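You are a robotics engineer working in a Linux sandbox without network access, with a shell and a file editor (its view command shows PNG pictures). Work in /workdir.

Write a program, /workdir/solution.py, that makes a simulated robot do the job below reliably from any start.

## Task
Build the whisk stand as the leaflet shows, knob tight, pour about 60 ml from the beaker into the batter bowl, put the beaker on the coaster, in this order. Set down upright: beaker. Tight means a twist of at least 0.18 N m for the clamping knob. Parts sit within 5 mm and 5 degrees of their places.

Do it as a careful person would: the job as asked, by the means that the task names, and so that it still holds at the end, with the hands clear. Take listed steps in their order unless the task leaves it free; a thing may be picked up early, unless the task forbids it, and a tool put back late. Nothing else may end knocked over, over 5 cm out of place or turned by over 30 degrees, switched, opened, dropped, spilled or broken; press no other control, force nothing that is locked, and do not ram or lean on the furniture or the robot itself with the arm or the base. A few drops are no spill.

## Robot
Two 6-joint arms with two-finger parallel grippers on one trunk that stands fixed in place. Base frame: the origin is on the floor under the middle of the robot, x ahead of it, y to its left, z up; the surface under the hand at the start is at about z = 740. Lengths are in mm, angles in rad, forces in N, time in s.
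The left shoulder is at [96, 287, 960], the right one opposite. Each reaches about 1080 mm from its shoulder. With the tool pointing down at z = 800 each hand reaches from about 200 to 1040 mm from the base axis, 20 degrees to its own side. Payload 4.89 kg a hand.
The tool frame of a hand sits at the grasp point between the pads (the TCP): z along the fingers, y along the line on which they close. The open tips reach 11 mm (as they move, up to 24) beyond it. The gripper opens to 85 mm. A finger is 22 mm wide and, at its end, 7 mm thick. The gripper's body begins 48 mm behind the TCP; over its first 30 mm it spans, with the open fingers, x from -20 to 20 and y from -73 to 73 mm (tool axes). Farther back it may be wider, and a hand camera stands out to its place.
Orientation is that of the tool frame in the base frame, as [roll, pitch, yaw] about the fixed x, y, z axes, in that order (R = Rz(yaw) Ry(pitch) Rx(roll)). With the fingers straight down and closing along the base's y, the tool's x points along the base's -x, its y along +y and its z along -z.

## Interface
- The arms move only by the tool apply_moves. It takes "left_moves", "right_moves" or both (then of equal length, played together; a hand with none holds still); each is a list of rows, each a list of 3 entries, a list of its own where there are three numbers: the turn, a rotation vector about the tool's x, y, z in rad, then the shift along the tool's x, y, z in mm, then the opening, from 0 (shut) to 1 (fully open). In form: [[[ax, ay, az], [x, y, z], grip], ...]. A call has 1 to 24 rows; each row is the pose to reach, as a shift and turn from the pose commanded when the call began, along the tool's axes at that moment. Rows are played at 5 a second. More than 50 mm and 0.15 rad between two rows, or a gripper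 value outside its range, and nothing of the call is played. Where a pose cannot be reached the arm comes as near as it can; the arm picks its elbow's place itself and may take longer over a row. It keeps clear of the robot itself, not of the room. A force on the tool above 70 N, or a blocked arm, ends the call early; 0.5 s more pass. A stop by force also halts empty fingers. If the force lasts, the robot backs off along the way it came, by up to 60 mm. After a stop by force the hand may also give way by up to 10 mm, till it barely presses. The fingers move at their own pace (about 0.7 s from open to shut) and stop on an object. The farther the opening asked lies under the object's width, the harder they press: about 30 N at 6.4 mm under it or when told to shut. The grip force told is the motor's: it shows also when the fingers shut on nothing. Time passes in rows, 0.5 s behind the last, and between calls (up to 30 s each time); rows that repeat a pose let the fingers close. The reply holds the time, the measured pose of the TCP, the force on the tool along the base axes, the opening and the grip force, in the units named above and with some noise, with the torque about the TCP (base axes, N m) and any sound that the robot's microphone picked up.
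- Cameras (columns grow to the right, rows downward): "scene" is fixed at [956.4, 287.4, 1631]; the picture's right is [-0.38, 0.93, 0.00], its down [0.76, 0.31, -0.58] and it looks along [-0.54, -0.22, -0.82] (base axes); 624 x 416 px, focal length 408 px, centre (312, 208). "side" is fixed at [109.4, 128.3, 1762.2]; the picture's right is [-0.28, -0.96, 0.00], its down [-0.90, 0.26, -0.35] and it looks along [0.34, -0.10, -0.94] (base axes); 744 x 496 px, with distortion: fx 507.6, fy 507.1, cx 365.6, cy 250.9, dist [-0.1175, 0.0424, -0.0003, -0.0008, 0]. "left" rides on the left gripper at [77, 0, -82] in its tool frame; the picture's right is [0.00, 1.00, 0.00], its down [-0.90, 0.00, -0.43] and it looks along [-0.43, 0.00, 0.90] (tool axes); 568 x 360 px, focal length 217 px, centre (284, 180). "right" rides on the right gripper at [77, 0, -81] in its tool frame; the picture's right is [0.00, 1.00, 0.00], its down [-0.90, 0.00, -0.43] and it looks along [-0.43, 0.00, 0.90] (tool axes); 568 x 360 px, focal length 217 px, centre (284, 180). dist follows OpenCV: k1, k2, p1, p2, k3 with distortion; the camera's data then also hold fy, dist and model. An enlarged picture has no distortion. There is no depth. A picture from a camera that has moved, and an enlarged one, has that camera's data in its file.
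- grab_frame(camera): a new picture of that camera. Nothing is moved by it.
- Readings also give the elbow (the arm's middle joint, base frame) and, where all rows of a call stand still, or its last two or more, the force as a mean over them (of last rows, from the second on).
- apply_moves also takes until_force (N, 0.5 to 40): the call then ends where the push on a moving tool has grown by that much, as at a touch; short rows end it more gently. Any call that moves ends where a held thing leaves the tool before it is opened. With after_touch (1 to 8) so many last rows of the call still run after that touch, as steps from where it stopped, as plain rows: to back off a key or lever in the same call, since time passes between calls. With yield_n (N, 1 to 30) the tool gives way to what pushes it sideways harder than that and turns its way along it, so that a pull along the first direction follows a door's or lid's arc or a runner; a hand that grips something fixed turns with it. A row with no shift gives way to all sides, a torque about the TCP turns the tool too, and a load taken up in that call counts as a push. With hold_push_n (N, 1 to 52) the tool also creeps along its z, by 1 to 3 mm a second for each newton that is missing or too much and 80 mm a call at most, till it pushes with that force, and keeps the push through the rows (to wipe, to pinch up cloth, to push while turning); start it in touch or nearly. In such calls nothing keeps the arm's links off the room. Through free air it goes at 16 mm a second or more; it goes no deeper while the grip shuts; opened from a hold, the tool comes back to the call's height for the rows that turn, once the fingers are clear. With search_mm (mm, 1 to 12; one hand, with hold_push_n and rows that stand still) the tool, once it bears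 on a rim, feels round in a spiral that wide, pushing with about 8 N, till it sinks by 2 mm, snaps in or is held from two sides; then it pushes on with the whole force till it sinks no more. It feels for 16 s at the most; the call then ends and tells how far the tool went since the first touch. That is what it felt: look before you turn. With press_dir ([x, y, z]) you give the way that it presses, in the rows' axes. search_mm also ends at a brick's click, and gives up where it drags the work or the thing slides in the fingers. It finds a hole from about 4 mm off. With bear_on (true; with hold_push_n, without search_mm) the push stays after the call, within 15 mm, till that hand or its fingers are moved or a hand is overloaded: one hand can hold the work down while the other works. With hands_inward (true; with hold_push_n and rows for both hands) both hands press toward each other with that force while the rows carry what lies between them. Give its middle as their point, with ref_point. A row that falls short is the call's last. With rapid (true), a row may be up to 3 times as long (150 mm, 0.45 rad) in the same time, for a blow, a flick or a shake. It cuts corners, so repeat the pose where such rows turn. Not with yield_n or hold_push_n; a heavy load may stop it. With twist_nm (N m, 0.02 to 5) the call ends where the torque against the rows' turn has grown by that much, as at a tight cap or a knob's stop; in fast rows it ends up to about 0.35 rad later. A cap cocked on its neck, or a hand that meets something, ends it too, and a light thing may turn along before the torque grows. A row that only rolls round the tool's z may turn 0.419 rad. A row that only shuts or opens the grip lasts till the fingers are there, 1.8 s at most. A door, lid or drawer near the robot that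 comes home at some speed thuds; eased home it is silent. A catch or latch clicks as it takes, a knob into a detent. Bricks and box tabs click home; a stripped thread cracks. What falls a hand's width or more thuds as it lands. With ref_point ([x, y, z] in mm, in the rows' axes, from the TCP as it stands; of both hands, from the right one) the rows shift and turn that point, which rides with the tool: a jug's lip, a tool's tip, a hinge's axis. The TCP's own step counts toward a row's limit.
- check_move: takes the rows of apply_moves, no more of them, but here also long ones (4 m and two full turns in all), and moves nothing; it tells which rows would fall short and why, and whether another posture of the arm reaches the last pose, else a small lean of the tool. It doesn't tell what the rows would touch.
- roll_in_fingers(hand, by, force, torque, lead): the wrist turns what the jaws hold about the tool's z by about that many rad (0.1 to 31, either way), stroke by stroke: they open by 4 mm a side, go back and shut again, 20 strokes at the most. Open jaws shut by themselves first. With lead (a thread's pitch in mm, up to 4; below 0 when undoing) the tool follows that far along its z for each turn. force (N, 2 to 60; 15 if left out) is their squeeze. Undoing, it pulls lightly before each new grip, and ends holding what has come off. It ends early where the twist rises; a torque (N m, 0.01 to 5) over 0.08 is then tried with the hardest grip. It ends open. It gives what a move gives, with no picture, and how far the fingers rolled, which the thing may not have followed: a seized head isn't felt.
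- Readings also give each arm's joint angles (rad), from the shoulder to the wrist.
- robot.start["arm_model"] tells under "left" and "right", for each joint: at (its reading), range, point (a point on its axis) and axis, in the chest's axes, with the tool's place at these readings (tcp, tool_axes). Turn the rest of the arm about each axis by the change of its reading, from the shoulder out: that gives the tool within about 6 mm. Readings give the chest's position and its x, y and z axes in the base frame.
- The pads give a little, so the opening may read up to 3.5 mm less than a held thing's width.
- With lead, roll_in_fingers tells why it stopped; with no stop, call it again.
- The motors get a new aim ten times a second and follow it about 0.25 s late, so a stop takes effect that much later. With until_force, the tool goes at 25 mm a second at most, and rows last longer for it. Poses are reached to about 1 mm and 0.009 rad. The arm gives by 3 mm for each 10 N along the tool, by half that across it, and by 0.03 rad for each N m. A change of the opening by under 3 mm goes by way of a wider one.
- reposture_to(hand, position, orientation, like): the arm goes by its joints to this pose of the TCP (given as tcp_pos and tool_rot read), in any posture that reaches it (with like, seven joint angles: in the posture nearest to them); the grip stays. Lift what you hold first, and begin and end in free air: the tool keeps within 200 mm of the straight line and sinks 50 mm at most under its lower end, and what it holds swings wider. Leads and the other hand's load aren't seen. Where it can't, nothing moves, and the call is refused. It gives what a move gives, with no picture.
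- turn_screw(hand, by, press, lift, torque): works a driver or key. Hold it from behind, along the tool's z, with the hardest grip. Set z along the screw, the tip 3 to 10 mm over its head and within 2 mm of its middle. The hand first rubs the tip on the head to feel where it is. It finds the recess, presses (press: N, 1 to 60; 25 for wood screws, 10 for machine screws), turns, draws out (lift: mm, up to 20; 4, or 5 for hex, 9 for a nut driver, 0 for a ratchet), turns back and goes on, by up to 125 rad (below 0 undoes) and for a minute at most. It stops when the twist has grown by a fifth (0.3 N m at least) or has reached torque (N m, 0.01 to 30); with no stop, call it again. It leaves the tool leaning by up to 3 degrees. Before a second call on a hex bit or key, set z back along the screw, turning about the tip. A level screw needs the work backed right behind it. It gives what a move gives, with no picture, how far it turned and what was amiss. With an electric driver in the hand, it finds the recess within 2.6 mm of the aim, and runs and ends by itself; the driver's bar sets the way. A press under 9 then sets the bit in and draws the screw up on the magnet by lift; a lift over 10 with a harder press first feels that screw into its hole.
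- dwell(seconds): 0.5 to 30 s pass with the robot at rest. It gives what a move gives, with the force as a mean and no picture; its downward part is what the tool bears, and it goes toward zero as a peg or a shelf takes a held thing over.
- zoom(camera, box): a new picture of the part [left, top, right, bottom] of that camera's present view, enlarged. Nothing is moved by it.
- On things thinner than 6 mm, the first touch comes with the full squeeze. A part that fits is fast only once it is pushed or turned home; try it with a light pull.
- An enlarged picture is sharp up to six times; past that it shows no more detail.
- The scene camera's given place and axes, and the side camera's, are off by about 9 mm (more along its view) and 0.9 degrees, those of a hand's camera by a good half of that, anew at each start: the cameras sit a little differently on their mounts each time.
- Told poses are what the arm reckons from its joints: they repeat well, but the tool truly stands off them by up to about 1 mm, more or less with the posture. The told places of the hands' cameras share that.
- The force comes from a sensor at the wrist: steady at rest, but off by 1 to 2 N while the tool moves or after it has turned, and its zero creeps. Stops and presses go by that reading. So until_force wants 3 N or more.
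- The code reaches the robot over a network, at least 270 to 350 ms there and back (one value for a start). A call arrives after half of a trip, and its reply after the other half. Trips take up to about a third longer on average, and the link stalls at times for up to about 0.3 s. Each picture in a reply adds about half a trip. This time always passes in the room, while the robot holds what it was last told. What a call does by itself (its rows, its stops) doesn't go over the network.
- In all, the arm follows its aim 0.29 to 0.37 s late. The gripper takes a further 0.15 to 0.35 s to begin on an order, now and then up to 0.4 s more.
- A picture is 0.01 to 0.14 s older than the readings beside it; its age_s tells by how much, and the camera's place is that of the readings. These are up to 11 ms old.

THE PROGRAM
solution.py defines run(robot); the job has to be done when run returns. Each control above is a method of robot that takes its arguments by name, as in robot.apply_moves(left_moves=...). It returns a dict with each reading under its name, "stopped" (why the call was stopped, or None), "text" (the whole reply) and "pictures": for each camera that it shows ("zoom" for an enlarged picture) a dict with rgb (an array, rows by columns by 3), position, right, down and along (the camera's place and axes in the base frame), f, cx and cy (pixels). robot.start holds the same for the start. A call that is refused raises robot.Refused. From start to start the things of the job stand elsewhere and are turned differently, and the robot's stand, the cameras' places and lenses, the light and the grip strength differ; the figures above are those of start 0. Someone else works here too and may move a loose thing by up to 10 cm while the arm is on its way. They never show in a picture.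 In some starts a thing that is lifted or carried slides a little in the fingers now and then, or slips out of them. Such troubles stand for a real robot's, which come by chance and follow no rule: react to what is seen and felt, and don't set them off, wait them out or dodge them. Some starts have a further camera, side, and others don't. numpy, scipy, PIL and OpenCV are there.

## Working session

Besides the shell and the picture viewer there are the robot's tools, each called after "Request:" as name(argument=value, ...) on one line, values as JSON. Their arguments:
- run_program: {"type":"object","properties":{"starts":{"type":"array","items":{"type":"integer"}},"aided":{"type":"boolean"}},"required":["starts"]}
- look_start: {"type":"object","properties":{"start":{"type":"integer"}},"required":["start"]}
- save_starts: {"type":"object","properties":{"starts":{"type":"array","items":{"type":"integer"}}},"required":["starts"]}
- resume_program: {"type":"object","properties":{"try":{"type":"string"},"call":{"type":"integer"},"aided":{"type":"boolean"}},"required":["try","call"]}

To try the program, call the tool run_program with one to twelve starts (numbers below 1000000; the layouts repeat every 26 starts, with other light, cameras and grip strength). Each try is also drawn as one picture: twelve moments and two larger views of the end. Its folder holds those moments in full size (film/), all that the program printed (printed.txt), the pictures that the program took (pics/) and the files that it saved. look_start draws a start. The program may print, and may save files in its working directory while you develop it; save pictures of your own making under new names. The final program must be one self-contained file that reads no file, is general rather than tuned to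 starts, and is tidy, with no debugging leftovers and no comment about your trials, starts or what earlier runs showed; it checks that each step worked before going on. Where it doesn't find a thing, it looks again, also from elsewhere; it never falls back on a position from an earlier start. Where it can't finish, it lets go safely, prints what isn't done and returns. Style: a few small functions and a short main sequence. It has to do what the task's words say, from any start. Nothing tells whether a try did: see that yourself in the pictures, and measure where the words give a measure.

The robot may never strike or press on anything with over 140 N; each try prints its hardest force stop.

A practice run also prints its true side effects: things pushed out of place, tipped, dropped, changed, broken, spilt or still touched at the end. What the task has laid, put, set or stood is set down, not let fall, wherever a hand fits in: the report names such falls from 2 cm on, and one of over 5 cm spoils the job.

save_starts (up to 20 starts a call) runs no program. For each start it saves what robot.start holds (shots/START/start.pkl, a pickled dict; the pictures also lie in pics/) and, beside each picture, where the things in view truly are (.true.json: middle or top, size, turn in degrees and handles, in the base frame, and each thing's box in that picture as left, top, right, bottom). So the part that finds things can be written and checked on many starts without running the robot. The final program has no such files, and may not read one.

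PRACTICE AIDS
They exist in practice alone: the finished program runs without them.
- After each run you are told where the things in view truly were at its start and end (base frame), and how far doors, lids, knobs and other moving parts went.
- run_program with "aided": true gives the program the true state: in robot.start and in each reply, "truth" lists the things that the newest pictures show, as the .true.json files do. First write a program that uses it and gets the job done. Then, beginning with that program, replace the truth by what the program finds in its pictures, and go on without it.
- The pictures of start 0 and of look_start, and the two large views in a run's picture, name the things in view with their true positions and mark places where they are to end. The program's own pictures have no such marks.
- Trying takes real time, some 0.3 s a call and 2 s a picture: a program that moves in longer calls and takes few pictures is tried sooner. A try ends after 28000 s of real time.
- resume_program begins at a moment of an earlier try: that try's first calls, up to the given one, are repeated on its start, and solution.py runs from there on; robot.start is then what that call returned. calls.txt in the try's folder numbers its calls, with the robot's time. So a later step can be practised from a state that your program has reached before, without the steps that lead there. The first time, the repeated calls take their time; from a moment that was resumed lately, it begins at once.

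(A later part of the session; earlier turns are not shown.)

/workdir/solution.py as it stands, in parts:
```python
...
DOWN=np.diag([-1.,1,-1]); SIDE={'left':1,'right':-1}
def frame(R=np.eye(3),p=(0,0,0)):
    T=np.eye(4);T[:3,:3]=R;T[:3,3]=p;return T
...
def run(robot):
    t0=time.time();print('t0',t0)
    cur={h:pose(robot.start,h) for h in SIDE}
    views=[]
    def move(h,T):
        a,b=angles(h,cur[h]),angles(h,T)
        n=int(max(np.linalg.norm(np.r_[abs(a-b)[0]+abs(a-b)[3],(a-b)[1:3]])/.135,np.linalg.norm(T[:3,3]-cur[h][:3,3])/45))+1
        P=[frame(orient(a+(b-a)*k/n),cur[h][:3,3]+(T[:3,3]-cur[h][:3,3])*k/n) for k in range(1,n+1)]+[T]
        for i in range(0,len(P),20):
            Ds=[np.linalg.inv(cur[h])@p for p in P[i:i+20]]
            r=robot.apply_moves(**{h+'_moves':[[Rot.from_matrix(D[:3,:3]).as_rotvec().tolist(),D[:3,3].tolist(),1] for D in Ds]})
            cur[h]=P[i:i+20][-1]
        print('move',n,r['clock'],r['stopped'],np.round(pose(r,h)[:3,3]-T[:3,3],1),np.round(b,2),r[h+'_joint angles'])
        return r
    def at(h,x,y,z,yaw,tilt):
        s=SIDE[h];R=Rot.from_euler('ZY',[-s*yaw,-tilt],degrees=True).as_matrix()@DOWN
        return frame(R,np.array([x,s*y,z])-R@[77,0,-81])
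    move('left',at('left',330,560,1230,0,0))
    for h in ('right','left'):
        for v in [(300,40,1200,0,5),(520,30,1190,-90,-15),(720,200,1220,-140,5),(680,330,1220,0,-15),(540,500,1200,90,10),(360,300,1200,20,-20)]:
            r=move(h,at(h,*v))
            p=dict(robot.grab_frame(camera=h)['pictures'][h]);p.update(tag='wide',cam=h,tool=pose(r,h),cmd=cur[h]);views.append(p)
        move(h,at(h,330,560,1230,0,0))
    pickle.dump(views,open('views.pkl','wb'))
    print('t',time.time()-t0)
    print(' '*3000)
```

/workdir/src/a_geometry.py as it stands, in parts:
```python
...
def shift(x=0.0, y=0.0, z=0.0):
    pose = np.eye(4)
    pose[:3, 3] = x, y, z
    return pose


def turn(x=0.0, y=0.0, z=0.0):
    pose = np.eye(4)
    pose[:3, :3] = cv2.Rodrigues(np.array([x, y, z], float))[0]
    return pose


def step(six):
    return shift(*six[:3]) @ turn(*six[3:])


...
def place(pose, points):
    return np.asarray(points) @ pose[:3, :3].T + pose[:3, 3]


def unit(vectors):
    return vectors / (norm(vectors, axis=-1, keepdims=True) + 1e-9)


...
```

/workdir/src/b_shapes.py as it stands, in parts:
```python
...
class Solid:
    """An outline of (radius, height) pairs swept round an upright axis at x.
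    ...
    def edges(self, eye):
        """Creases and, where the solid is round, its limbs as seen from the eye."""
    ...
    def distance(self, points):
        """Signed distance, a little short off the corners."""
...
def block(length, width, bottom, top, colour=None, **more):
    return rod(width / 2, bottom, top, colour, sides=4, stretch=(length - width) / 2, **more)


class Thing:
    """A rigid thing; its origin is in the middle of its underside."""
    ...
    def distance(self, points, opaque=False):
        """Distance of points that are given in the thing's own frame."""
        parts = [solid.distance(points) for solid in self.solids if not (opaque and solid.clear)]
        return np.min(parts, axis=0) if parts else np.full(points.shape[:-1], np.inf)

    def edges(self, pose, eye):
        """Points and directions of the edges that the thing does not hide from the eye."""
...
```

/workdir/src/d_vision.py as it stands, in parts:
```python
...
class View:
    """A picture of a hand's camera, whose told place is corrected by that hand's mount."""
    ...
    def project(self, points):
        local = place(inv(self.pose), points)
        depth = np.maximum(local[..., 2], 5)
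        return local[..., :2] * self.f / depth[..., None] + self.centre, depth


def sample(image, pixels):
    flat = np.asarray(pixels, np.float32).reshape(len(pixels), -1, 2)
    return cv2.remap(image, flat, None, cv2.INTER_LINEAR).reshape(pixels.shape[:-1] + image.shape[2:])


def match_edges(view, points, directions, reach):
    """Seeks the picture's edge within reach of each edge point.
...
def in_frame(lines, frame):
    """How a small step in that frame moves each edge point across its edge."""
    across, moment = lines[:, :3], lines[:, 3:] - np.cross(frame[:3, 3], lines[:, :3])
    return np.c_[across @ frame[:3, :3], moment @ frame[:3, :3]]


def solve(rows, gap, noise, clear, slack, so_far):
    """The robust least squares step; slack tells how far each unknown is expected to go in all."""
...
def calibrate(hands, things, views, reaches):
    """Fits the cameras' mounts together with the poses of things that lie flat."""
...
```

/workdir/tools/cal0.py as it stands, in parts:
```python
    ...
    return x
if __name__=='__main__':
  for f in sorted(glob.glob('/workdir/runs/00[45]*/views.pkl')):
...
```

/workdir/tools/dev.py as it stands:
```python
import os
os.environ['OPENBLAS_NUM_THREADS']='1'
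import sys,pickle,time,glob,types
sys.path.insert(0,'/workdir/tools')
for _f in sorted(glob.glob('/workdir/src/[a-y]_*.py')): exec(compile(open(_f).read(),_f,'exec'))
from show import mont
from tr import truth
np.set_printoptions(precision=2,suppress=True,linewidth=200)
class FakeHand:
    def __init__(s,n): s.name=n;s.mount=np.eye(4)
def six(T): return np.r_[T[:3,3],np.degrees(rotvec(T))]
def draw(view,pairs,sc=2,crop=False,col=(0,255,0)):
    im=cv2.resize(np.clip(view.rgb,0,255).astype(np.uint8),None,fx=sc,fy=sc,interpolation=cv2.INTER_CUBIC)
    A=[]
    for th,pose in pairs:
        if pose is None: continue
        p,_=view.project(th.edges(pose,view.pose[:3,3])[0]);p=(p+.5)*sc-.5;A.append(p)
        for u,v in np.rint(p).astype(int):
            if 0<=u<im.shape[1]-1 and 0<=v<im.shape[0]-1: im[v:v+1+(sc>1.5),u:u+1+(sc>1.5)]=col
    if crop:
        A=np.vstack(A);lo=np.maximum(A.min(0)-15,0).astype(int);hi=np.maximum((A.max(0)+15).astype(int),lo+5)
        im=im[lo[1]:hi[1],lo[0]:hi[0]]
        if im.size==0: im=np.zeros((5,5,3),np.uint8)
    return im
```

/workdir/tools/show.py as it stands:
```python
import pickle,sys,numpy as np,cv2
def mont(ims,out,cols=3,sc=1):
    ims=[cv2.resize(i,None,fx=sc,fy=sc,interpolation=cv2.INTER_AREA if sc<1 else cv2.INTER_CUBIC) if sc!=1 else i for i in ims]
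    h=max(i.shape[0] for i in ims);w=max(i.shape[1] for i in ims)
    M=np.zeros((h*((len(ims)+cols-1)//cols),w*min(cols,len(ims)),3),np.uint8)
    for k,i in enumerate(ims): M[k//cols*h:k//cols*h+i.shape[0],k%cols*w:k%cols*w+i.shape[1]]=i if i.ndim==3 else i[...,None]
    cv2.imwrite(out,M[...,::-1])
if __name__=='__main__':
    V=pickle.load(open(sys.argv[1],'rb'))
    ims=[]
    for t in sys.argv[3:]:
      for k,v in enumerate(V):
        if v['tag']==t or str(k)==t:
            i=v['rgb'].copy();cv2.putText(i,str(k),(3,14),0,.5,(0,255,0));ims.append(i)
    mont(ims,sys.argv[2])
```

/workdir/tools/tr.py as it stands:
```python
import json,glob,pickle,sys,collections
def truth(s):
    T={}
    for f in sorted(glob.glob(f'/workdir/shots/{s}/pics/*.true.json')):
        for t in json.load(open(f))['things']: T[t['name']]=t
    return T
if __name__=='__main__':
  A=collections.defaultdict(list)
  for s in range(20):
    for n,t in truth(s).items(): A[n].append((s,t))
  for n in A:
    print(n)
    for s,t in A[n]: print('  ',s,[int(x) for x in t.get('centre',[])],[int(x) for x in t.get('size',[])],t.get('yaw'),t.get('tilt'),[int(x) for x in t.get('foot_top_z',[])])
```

View /workdir/tmp/a.png

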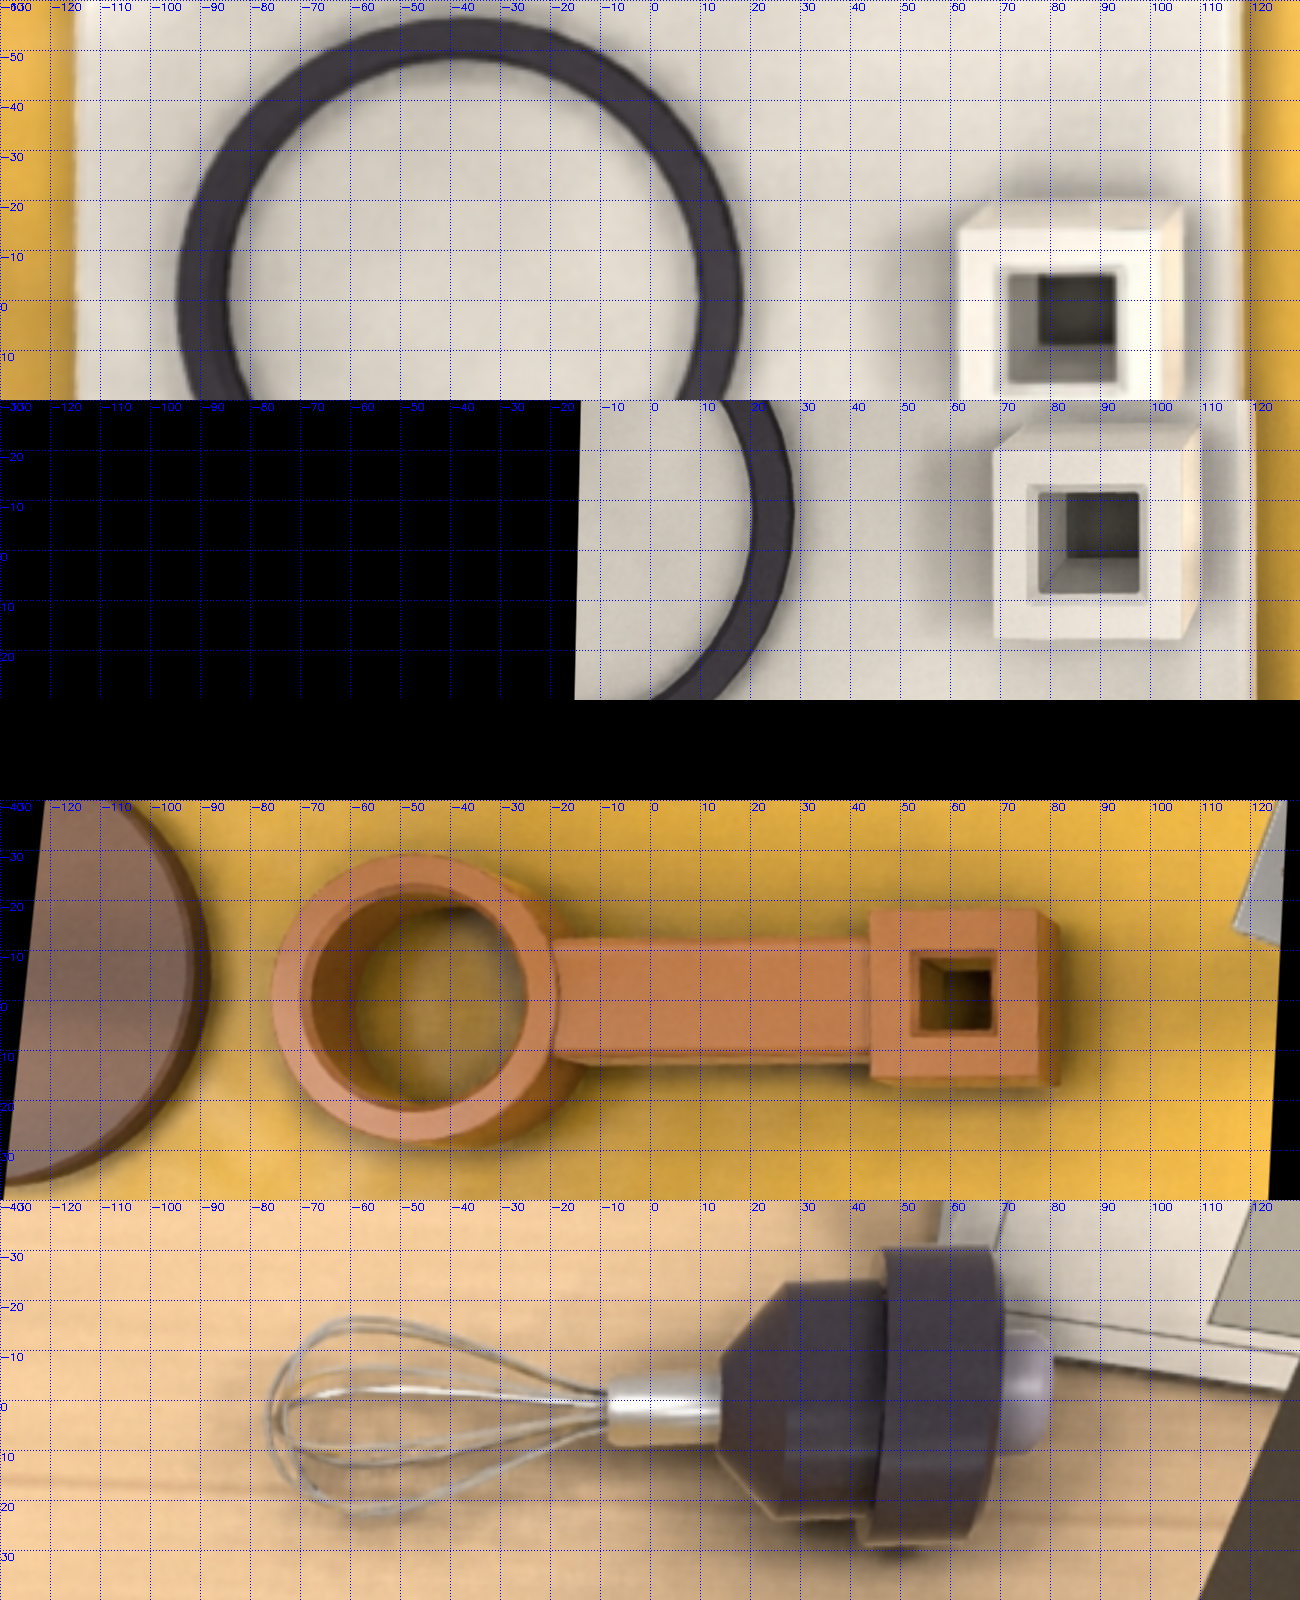

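```bash
cd /workdir; cat > tools/dims.py <<'EOF'
def refine_dims(build,par,cases,reaches=(3,2,1.5,1,1,.7,.7,.7),fixed=(),slack=FREE):
    """cases: list of [pose, views]"""
    keys=[k for k in par if k not in fixed]
    for reach in reaches:
        th=Thing('x',build(types.SimpleNamespace(**par)))
        dt=Solid.distance_table;Solid.distance_table=lambda s:None
        alt=[build(types.SimpleNamespace(**{**par,k:par[k]+1e-5})) for k in keys];Solid.distance_table=dt
        F=[]
        for ci,(pose,views) in enumerate(cases):
          for v in views:
            eye=place(inv(pose),v.pose[:3,3])
            E=lambda S:np.vstack([s.edges(eye) for s in S if s.drawn])
            rows=E(th.solids);D=[]
            for a in alt:
                e=E(a);D.append((e-rows)[:,:3]/1e-5 if e.shape==rows.shape else rows[:,:3]*0)
            D=np.stack(D,1)
            rays=rows[:,:3]+unit(eye-rows[:,:3])*np.geomspace(1.5,130,18)[:,None,None]
            ok=th.distance(rays,True).min(0)>-.3
            pts=place(pose,rows[:,:3]);ok&=sample(v.free,v.project(pts)[0])>0
            if not ok.any():continue
            p,ac,gap,sc,cl=match_edges(v,pts[ok],rows[ok,3:]@pose[:3,:3].T,reach)
            J=np.zeros((len(p),len(cases),6));J[:,ci]=in_frame(np.c_[ac,np.cross(p,ac)],pose)
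            F.append((np.c_[J.reshape(len(p),-1),np.einsum('nkj,nj->nk',D[ok],ac@pose[:3,:3])],gap,np.hypot(.5*sc,.2*reach),cl))
        sl=np.r_[np.tile(slack,len(cases)),np.ones(len(keys))*1.5];A=list(map(np.concatenate,zip(*F)))
        ch=solve(*A,sl,0*sl)
        for ci,c in enumerate(cases): c[0]=c[0]@step(ch[6*ci:6*ci+6])
        for k,c in zip(keys,ch[6*len(cases):]): par[k]+=c
    print({k:round(float(x),1) for k,x in par.items()},'med gap',np.median(abs(A[1][A[3]>.5])).round(2))
    for c in cases: print('   ',six(c[0]))
    return Thing('x',build(types.SimpleNamespace(**par)))
def fitsize(im,w=420,h=330):
    s=min(w/im.shape[1],h/im.shape[0]);return cv2.resize(im,None,fx=s,fy=s,interpolation=cv2.INTER_AREA)
EOF
cat > tmp/m2.py <<'EOF'
exec(open('/workdir/tools/dev.py').read());exec(open('/workdir/tools/dims.py').read())
H={h:FakeHand(h) for h in('right','left')}
for h,m in pickle.load(open('tmp/mount0.pkl','rb')).items():H[h].mount=m
P=pickle.load(open('runs/004_start0/views.pkl','rb'))
V=[View(p,H[p['cam']]) for p in P]
for v in V: v.free[:3]=0;v.free[-3:]=0;v.free[:,:3]=0;v.free[:,-3:]=0
def at(x,y,z,yaw): return shift(x,y,z)@turn(z=rad(yaw))
def tag(*t): return [v for v,p in zip(V,P) if p['tag'] in t]
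ims=[]
def go(name,build,par,pose,tags,show=(0,3),**k):
    print(name);vs=tag(*tags);th=Thing('x',build(types.SimpleNamespace(**par)))
    pose=fit(th,pose,vs,k.get('slack',FREE),(4,3,2,2))
    c=[[pose,vs]];th=refine_dims(build,par,c,**k)
    for i in show: ims.append(fitsize(draw(vs[i],[(th,c[0][0])],2,True)))
Z=(30,30,.01,.001,.001,.3)
go('foot',lambda p:[block(p.L,p.W,0,p.h),Solid([(p.s,p.h),(p.s,p.top),(p.c,p.top),(p.i,p.top-p.cz),(p.i,p.h)],sides=4,x=p.sx),Solid([(p.ro,p.h),(p.ro,p.rh),(p.ri,p.rh2),(p.ri,p.h)],x=p.rx)],
   dict(L=235,W=150,h=14,s=18.8,top=52,c=12,i=10.2,cz=2,sx=87.5,ro=56,ri=47.5,rh=18,rh2=17,rx=-37.5),at(557.5,61,748.3,-89.2),['foot','socket'],slack=Z,show=(2,7))
go('arm',lambda p:[Solid([(p.i,0),(p.s,0),(p.s,p.h),(p.c,p.h),(p.i,p.h-p.cz)],sides=4),Solid([(p.ri,0),(p.ro,0),(p.ro,p.h2),(p.rc,p.h2),(p.ri,p.h2-p.rcz)],x=p.rx),block(64,p.w,p.b0,p.b1,x=-48)],
   dict(i=7.2,s=17,h=20,c=8.5,cz=1.5,ri=21.5,ro=29,h2=20,rc=23,rcz=1.5,rx=-108,w=24,b0=1,b1=18),at(416,32,748.3,-92),['arm'],slack=Z)
go('column',lambda p:[Solid([(0,0),(p.s,0),(p.s,p.z1),(p.p,p.z1),(p.p,p.z2),(p.t,p.z2),(p.t,p.z3),(0,p.z3)],sides=4),rod(p.r,p.z3,p.top)],
   dict(s=9.8,z1=117,p=15,z2=120,t=6.7,z3=137,r=3.8,top=150),at(405,-58,748.3,108),['column','coltop'],slack=Z,show=(6,7))
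go('motor',lambda p:[Solid([(0,0),(p.r0,0),(p.r0,p.z1),(p.r2,p.z2),(p.r3,p.z3),(p.r4,p.z4),(p.s,p.z4),(p.s,p.z5),(p.s2,p.top),(0,p.top)])],
   dict(r0=24,z1=35,r2=23.5,z2=63,r3=22,z3=80,r4=22,z4=100,s=10.5,z5=108,s2=8.5,top=112),at(417,-277,748.3,0),['motor'],slack=Z,show=(2,3),fixed=['z3'])
go('knob',lambda p:[rod(p.r,0,p.z1),Solid([(0,p.z1),(p.a,p.z1),(p.a,p.z2),(p.b,p.top),(0,p.top)],sides=6)],
   dict(r=10,z1=11,a=14.5,z2=23,b=13,top=25),at(411,-182,784.3,-89+30),['knob'],slack=Z)
go('whisk',lambda p:[Solid([(0,p.z0),(p.r0,p.z0),(p.r0,p.z1),(p.r1,p.z1),(p.r2,p.z2),(p.r2,p.z3),(p.r3,p.z3),(p.r3,p.z4),(p.r4,p.z5),(p.s,p.z5),(p.s,p.z6),(p.s2,156),(0,156)])],
   dict(z0=68,r0=6.5,z1=90,r1=9,r2=21,z2=103,z3=122,r3=26,z4=142,r4=24,z5=144,s=10.5,z6=152,s2=8.5),shift(734,-56,763)@turn(z=rad(178))@turn(x=rad(86))@shift(z=-78),['whisk'])
go('batt',lambda p:[Solid([(0,0),(p.r0,0),(p.r,p.z0),(p.r,p.z1),(p.r2,p.top),(0,p.top)])],dict(r0=23,z0=3,r=23.5,z1=39,r2=21,top=43),shift(533,-321,767)@turn(x=rad(14))@shift(z=-21.5),['batt'],fixed=['z0'])
go('holder',lambda p:[Solid([(0,0),(p.b,0),(p.b,p.z0),(p.r,p.z0),(p.r,p.top),(p.ri,p.top),(p.ri,p.z0),(0,p.z0)],clear=True)],dict(b=36,z0=4,r=26,ri=22,top=130),at(594,-121,748.3,0),['holder'],slack=Z)
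go('bowl',lambda p:[Solid([(p.ro,p.z),(p.ri,p.z)],clear=True)],dict(ro=74,ri=71,z=74),at(589,293,748.6,0),['bowl'],slack=Z,show=(1,3))
go('beaker',lambda p:[Solid([(p.rb,2),(p.ro,p.z),(p.ri,p.z2)],clear=True),Solid([(p.l,p.lz),(0,p.lz)],clear=True)],dict(rb=25,ro=27.5,ri=24.5,z=83,z2=84,l=23.5,lz=62),at(385,346,748.6,0),['beaker'],slack=Z,show=(2,3))
mont(ims,'tmp/a.png',4)
EOF
time python3 tmp/m2.py
```

```text
foot
{'L': 233.7, 'W': 149.5, 'h': 15.0, 's': 18.9, 'top': 51.4, 'c': 12.2, 'i': 10.2, 'cz': 1.9, 'sx': 87.0, 'ro': 56.0, 'ri': 47.6, 'rh': 19.6, 'rh2': 18.0, 'rx': -38.5} med gap 0.19
    [557.16  60.8  748.3   -0.22   0.29 -89.25]
arm
{'i': 7.3, 's': 16.8, 'h': 19.4, 'c': 8.8, 'cz': 1.4, 'ri': 21.5, 'ro': 28.9, 'h2': 19.1, 'rc': 23.0, 'rcz': 1.4, 'rx': -108.4, 'w': 23.9, 'b0': 1.9, 'b1': 18.0} med gap 0.2
    [414.37  31.93 748.3    0.01   0.   -92.49]
column
{'s': 9.9, 'z1': 119.0, 'p': 14.6, 'z2': 119.0, 't': 6.7, 'z3': 136.8, 'r': 3.4, 'top': 149.9} med gap 0.18
    [405.38 -57.4  748.3    0.07  -0.05 107.72]
motor
{'r0': 24.4, 'z1': 35.5, 'r2': 23.6, 'z2': 66.1, 'r3': 22.8, 'z3': 80.0, 'r4': 22.6, 'z4': 100.3, 's': 11.1, 'z5': 109.1, 's2': 9.0, 'top': 112.2} med gap 0.15
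    [ 416.53 -278.19  748.3    -0.07    0.06   -0.  ]
knob
{'r': 11.2, 'z1': 10.6, 'a': 15.3, 'z2': 22.7, 'b': 13.5, 'top': 25.0} med gap 0.18
    [ 410.45 -181.89  784.3    -0.     -0.    -88.54]
whisk
{'z0': 69.7, 'r0': 6.3, 'z1': 91.7, 'r1': 8.7, 'r2': 20.6, 'z2': 103.7, 'z3': 121.8, 'r3': 25.9, 'z4': 141.9, 'r4': 23.9, 'z5': 143.9, 's': 11.0, 'z6': 153.4, 's2': 8.9} med gap 0.16
    [ 731.01 -133.6   756.61    2.25  121.63  130.57]
batt
{'r0': 23.3, 'z0': 3.0, 'r': 23.3, 'z1': 38.5, 'r2': 21.0, 'top': 43.5} med gap 0.17
    [ 532.56 -316.16  743.71   14.01    0.35    0.04]
holder
{'b': 36.2, 'z0': 3.6, 'r': 26.6, 'ri': 22.9, 'top': 130.0} med gap 0.11
    [ 594.98 -121.02  748.3    -0.1     0.05   -0.  ]
bowl
{'ro': 74.0, 'ri': 70.7, 'z': 76.0} med gap 0.27
    [589.66 291.87 748.6   -0.    -0.01  -0.  ]
beaker
{'rb': 24.2, 'ro': 27.4, 'ri': 24.7, 'z': 85.9, 'z2': 85.9, 'l': 24.7, 'lz': 64.4} med gap 0.21
    [385.81 345.08 748.6   -0.01  -0.03   0.  ]
real	0m4.555s
user	0m4.293s
sys	0m0.261s
```

View /workdir/tmp/a.png

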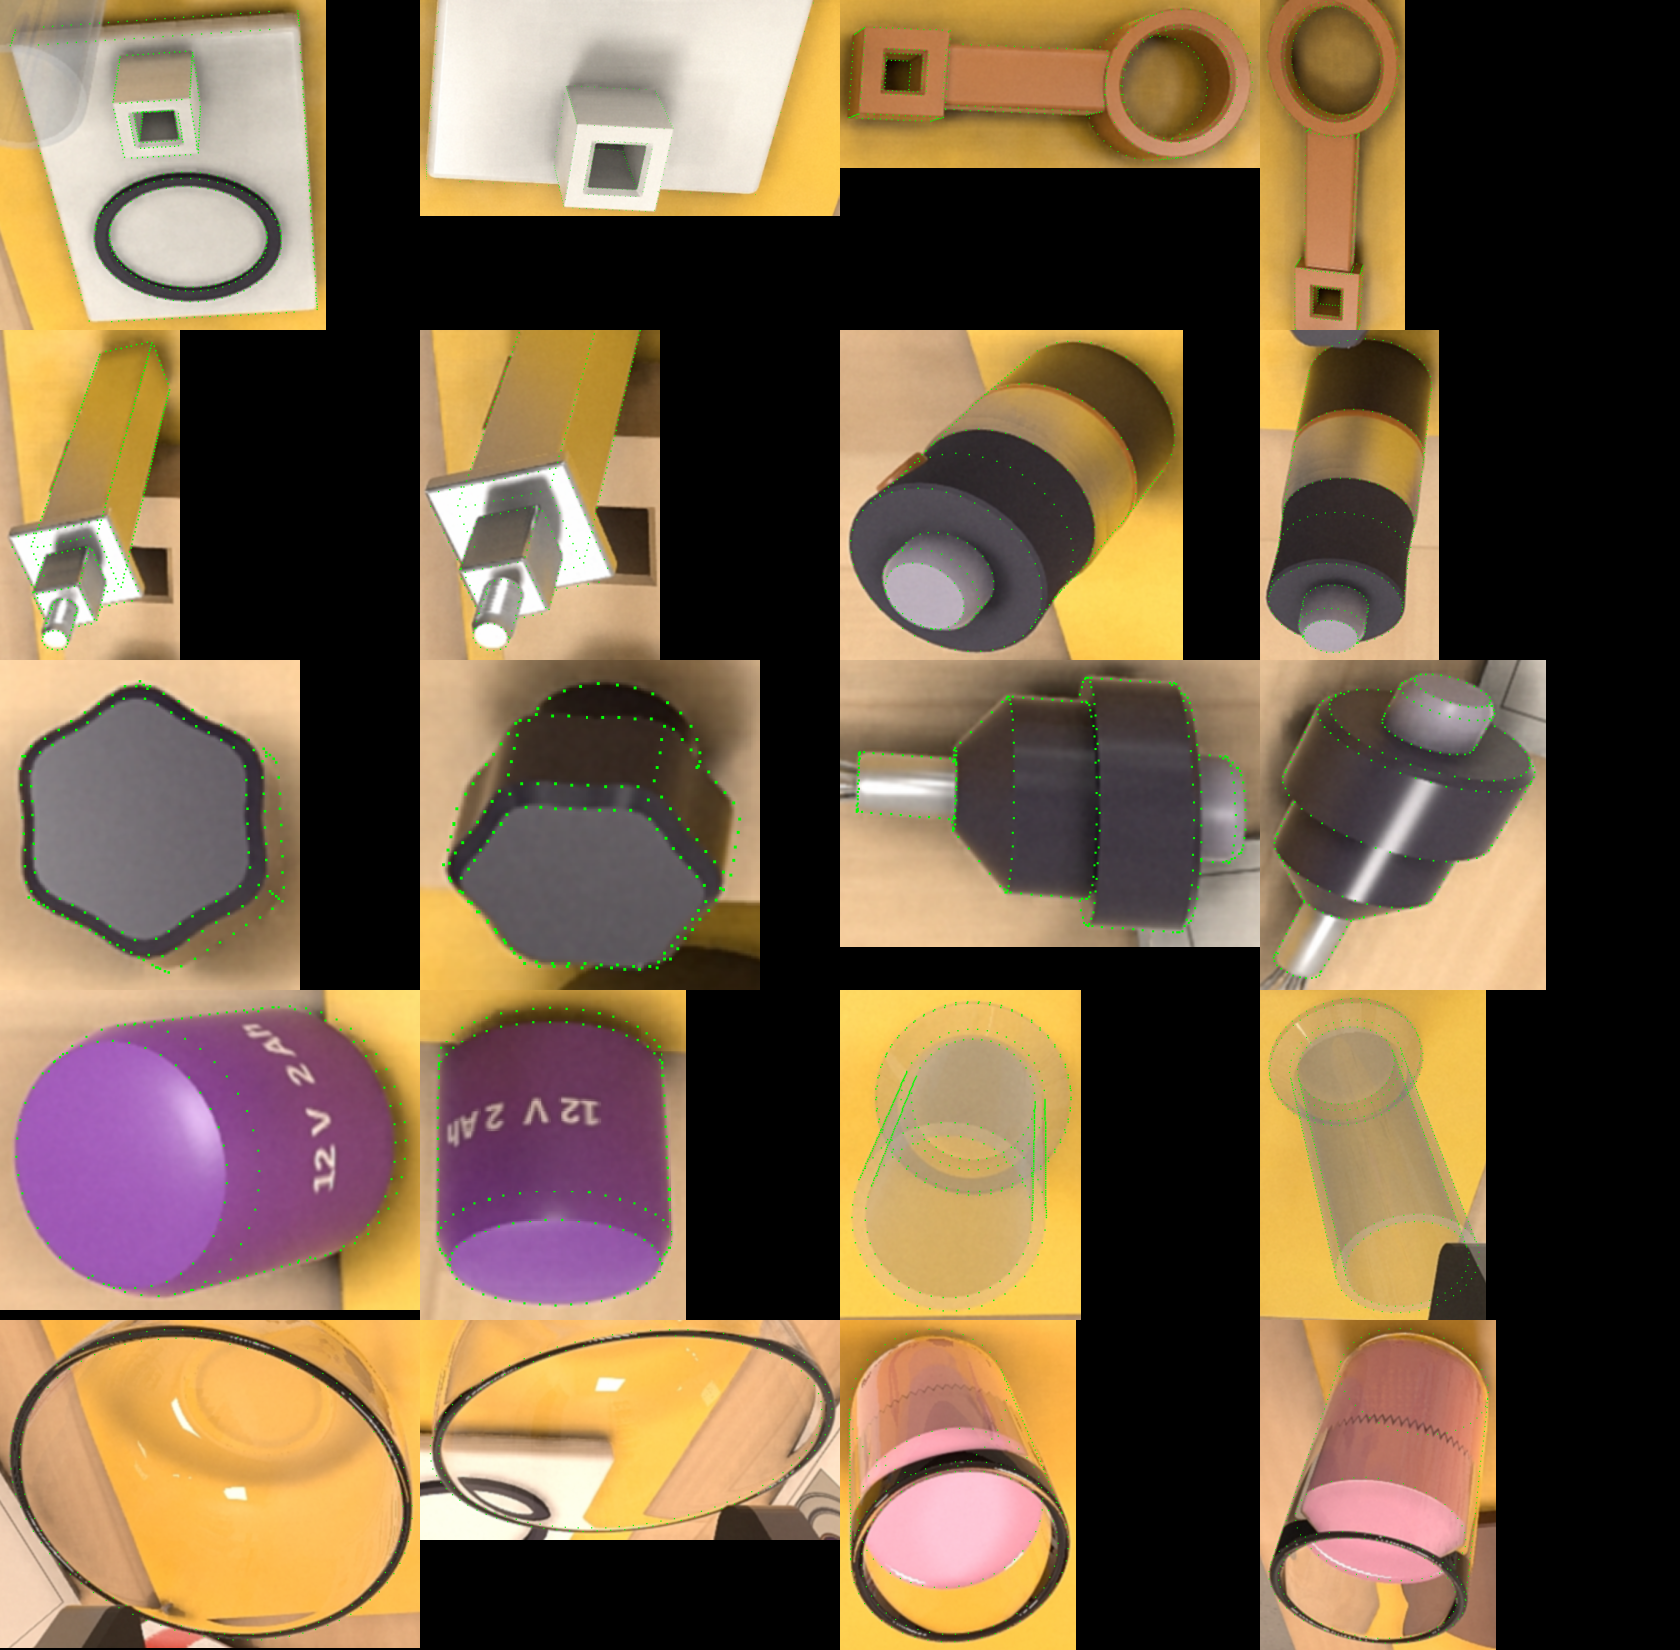

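```bash
cd /workdir; cp solution.py tmp/survey.py; python3 - <<'EOF'
s=open('solution.py').read()
s=s.replace("def move(h,T):","def move(h,T,g=1):").replace("D[:3,3].tolist(),1]","D[:3,3].tolist(),g]")
s=s.replace("    pickle.dump(views","""    def lookpose(target,dist,yaw,tilt):
        R=(Rot.from_euler('z',yaw)*Rot.from_euler('y',np.pi+0.444-tilt)).as_matrix()
        return frame(R,np.array(target)-dist*(R@np.array([-.43,0,.903]))-R@np.array([77,0,-81]))
    def zoom(h,k,tag,r):
        p=dict(robot.zoom(camera=h,box=[284-284/k,180-180/k,284+284/k,180+180/k])['pictures']['zoom']);p.update(tag=tag,cam=h,tool=pose(r,h),left=pose(r,'left'),op=r['left_opening']);views.append(p)
    for yaw,tilt in((0,0),(1.5,0),(1.5,.6),(0,.7)):
        r=move('right',lookpose([799,-53,753],400,yaw,tilt));zoom('right',3.6,'column',r)
    for yaw,tilt in((0,0),(-1.4,.7),(.3,.6)):
        r=move('right',lookpose([433,-395,765],380,yaw,tilt));zoom('right',4.2,'motor',r)
    move('right',at('right',330,560,1230,0,0))
    r=move('left',lookpose([578,315,790],400,-.5,1.0));zoom('left',3.6,'bowl',r)
    r=move('left',lookpose([578,315,790],330,.5,1.25));zoom('left',3.4,'bowl',r)
    move('left',at('left',330,300,1230,0,0))
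    for roll in (0,90):
        T=frame(Rot.from_euler('y',-90,degrees=True).as_matrix()@DOWN@Rot.from_euler('z',roll,degrees=True).as_matrix(),[660,120,1000])
        for g in (1,.5,.1):
            move('left',T,g);r=move('right',lookpose([580,120,1000],450,1.57,.05));zoom('right',3,'grip',r)
        zoom('right',1.2,'grip',r)
    pickle.dump(views""")
open('solution.py','w').write(s)
EOF
```

```text
(no output)
```

Request:
run_program(starts=[9])

```text
start 9: the program ran to its end; ended at 146 s after 72 calls; force stops 0; side effects: none; picture: runs/006_start9/film.png
truly, at the start (base frame, mm): whisk stand foot middle [565.0, 57.0, 774.0], turned -88.0 degrees; steel column middle [799.0, -53.0, 753.0], turned -92.0 degrees; batter bowl middle [578.0, 315.0, 786.0], turned -88.0 degrees; holder arm middle [416.0, 67.0, 758.0], turned -92.0 degrees; geared whisk middle [479.0, -51.0, 771.0], turned -155.0 degrees; clamping knob middle [422.0, -188.0, 797.0], turned -88.0 degrees; blender motor middle [433.0, -395.0, 765.0], turned 21.0 degrees; battery pack middle [804.0, -96.0, 761.0], turned -177.0 degrees; beaker middle [442.0, 327.0, 791.0], turned 86.0 degrees; coaster middle [420.0, 230.0, 752.0], turned -88.0 degrees; whisk stand leaflet middle [820.0, 251.0, 873.0], turned -87.0 degrees; whisk holder middle [605.0, -125.0, 813.0], turned -88.0 degrees; column rest middle [421.0, -155.0, 766.0], turned -88.0 degrees
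truly, at the end (base frame, mm): whisk stand foot middle [565.0, 57.0, 774.0], turned -88.0 degrees; steel column middle [799.0, -53.0, 753.0], turned -92.0 degrees; batter bowl middle [578.0, 315.0, 786.0], turned -88.0 degrees; holder arm middle [416.0, 67.0, 758.0], turned -92.0 degrees; geared whisk middle [479.0, -51.0, 771.0], turned -155.0 degrees; clamping knob middle [422.0, -188.0, 797.0], turned -88.0 degrees; blender motor middle [433.0, -395.0, 765.0], turned 21.0 degrees; battery pack middle [804.0, -96.0, 761.0], turned -177.0 degrees; beaker middle [442.0, 327.0, 791.0], turned 86.0 degrees; coaster middle [420.0, 230.0, 752.0], turned -88.0 degrees; whisk stand leaflet middle [820.0, 251.0, 873.0], turned -87.0 degrees; yellow backdrop board middle [525.0, 58.0, 744.0], turned -88.0 degrees; whisk holder middle [605.0, -125.0, 813.0], turned -88.0 degrees; column rest middle [421.0, -155.0, 766.0], turned -88.0 degrees
```

```bash
cd /workdir; cat > tmp/m3.py <<'EOF'
exec(open('/workdir/tools/dev.py').read());exec(open('/workdir/tools/dims.py').read())
H={h:FakeHand(h) for h in('right','left')}
P=pickle.load(open('runs/006_start9/views.pkl','rb'))
V=[View(p,H[p['cam']]) for p in P]
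for v in V: v.free[:3]=0;v.free[-3:]=0;v.free[:,:3]=0;v.free[:,-3:]=0
def tag(*t): return [v for v,p in zip(V,P) if p['tag'] in t]
def at(x,y,z,yaw): return shift(x,y,z)@turn(z=rad(yaw))
board=Thing('board',[block(740,320,0,8)]);board.pose=at(525,59,740.3,-88)
rest=Thing('rest',[block(120,60,0,36)]);rest.pose=at(421,-155,748.3,-88)
co=Thing('c',[rod(45,0,8)]);co.pose=at(420,230,748.6,0)
foot=Thing('f',[block(234,149.5,0,15),Solid([(56,15),(56,19.6),(47.6,18),(47.6,15)],x=-38.5)]);foot.pose=at(565,57,748.4,-88)
T=[board,rest,co,foot]
calibrate(list(H.values()),T,tag('wide'),(20,15,10,6,4,3,2,2,2,2));print(six(H['right'].mount),six(H['left'].mount))
for t in T:print(t.name,six(t.pose))
def rect(v,frame,x0,x1,y0,y1,s=5,g=10):
    X,Y=np.meshgrid(np.arange(x0,x1,1/s),np.arange(y0,y1,1/s))
    p,_=v.project(place(frame,np.dstack([X,Y,0*X])));im=(255*(sample(v.rgb,p)/255)**.7).astype(np.uint8)
    for x in range(x0,x1,g):
        im[::3,(x-x0)*s]=(0,0,255);cv2.putText(im,str(x),((x-x0)*s+1,10),0,.35,(0,0,255))
    for y in range(y0,y1,g):
        im[(y-y0)*s,::3]=(0,0,255);cv2.putText(im,str(y),(0,(y-y0)*s+10),0,.35,(0,0,255))
    return im
if __name__=='__main__':
  ims=[]
  G=[(v,p) for v,p in zip(V,P) if p['tag']=='grip']
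  for k,(v,p) in enumerate(G):
    M=np.eye(4);M[:3,:3]=np.array([[0,0,1],[0,1,0],[-1,0,0]]).T if k<4 else np.array([[0,0,1],[1,0,0],[0,1,0]]).T
    print(p['op'])
    if k in(0,1,2,5): ims.append(rect(v,p['left']@M,-160,40,-80,80 if k<4 else 120,3,20))
    if k in(3,7): ims.append(rect(v,p['left']@M,-440,160,-280,280,1,40))
  mont(ims,'tmp/a.png',3)
EOF
python3 tmp/m3.py
```

```text
[ 0.99  2.3  -2.26 -0.28 -0.4  -0.01] [-1.42 -1.95 -5.45 -0.02 -0.19 -0.36]
board [525.48  58.03 740.53  -0.07  -0.   -88.4 ]
rest [ 421.52 -155.28  748.67    0.06   -0.11  -88.44]
c [420.35 230.61 748.15  -0.18  -0.05   0.  ]
f [565.45  56.02 748.9    0.09  -0.08 -88.5 ]
85.3
42.5
8.3
8.3
85.0
42.8
7.6
7.6
```

View /workdir/tmp/a.png

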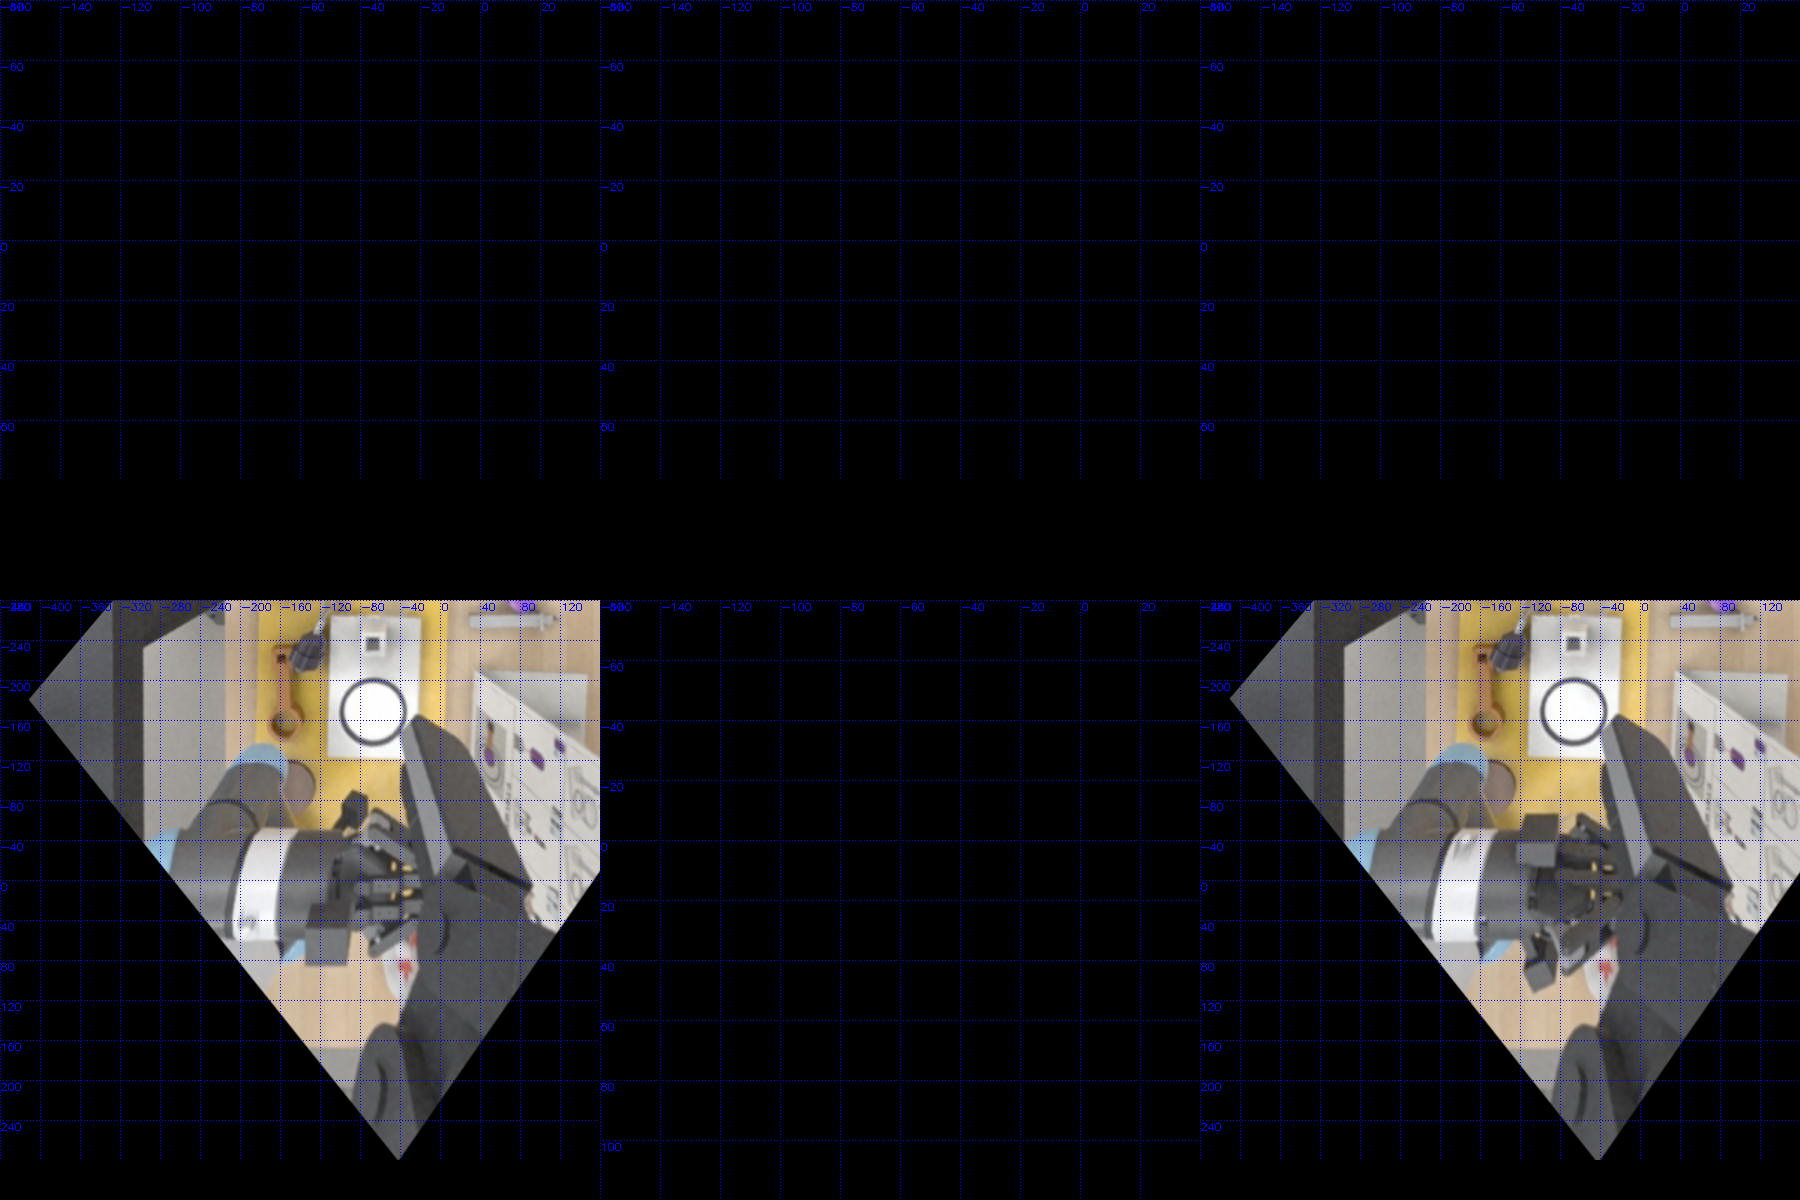

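```bash
cd /workdir; grep move runs/006_start9/printed.txt | tail -27 | head -17; cat >> tmp/m3.py <<'EOF'
  ims=[rect(tag('column')[0],shift(799,-53,753)@turn(z=rad(-2))@shift(-75),-20,170,-25,25,6)]
  ims+=[rect(tag('motor')[0],shift(433,-395,765)@turn(z=rad(-69))@shift(-56),-20,170,-30,30,6)]
  v=tag('bowl')[1];e=unit((v.pose[:3,3]-[578,315,0])*[1,1,0]);F=shift(578,315,748.4);F[:3,:3]=np.c_[np.cross(UP,e),UP,e]
  ims+=[rect(v,F,-100,90,-20,100,6)]
  ims=[np.vstack(ims),np.vstack([x.rgb.astype(np.uint8) for x in tag('motor')[1:]+tag('column')[2:]])]
  mont(ims,'tmp/a.png',2,.8)
EOF
python3 tmp/m3.py >/dev/null
```

```text
move 21 52.1 None [-0.  -0.1 -0.1] [ 0.06  0.26  0.02 -0.06] [-0.059, 0.621, 0.0, 0.754, 1.117, 1.588, -0.056]
move 17 57.2 None [ 0.3 -0.4 -0.1] [ 0.35  0.06 -0.16 -1.92] [-0.349, -0.068, 0.0, 1.655, 1.525, 1.407, -1.929]
move 16 62.0 None [-0.4 -0.2  0.7] [-0.07  0.34  0.09 -0.26] [0.072, -0.133, 0.0, 1.761, 1.293, 1.667, -0.265]
move 11 65.8 None [0.3 0.8 0.6] [ 0.75  0.    0.   -0.75] [-0.75, -0.339, 0.0, 1.831, 1.494, 1.571, -0.754]
move 16 69.8 None [-68.8 -79.9  14.9] [ 0.25  0.43  0.11 -0.23] [0.169, 1.065, 0.0, 0.099, 0.815, 1.449, 0.148]
move 12 73.8 None [-68.5 -79.9  14.2] [ 0.44  0.23 -0.38  1.01] [0.382, 0.717, 0.0, 0.81, 1.412, 1.937, -1.065]
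move 8 77.0 None [-66.8 -77.2   3.9] [ 0.08 -0.02  0.15  1.42] [-0.051, 0.38, 0.0, 1.47, 1.934, 1.354, -1.536]
move 17 82.0 None [-63.9 -74.8  -0.4] [ 0.41 -0.24 -0.1  -0.39] [0.311, 0.136, 0.0, 1.929, 2.403, 1.621, 0.319]
move 11 85.8 None [-69.5 -74.6 -33.4] [-0.22  0.43 -0.09  0.2 ] [-0.468, -0.147, 0.0, 2.014, 1.517, 1.677, -0.45]
move 18 91.0 None [-64.6 -71.2 -29.7] [ 0.27  0.03 -0.25 -1.68] [0.056, -0.497, 0.0, 2.438, 2.049, 1.772, 1.466]
move 29 97.6 None [-38.8 -16.4 -46.6] [-0.77 -0.08  0.14  1.06] [-1.018, -1.009, 0.0, 2.541, 1.552, 1.435, -0.799]
move 5 100.2 None [-109.6  -58.1  -62. ] [-0.75  0.    0.    0.75] [-1.157, -0.469, 0.0, 2.044, 1.482, 1.557, -0.653]
move 9 103.2 None [0.5 0.3 0.1] [ 0.98 -0.06 -0.55 -1.47] [-0.977, -0.843, 0.0, 2.581, 1.799, 1.019, -1.461]
move 31 111.9 None [-0.4  0.7  0.7] [-0.59 -0.45  0.69  0.92] [0.583, 0.166, 0.0, 2.573, 3.189, 2.26, 0.922]
move 14 116.3 None [-0.4  0.2  0.4] [ 0.04  0.    0.   -0.04] [-0.044, -0.361, 0.0, 1.847, 1.489, 1.567, -0.044]
move 13 120.0 None [-0.9 -0.2  0. ] [-0.41 -1.57  0.41  0.  ] [0.408, 0.773, 0.0, 1.977, 4.314, 1.981, 0.0]
move 17 123.8 None [  92.6 -371.7  -83.6] [ 0.73  0.27 -0.29  0.8 ] [0.113, 0.805, 0.0, 0.021, 0.567, 1.648, -0.565]
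```

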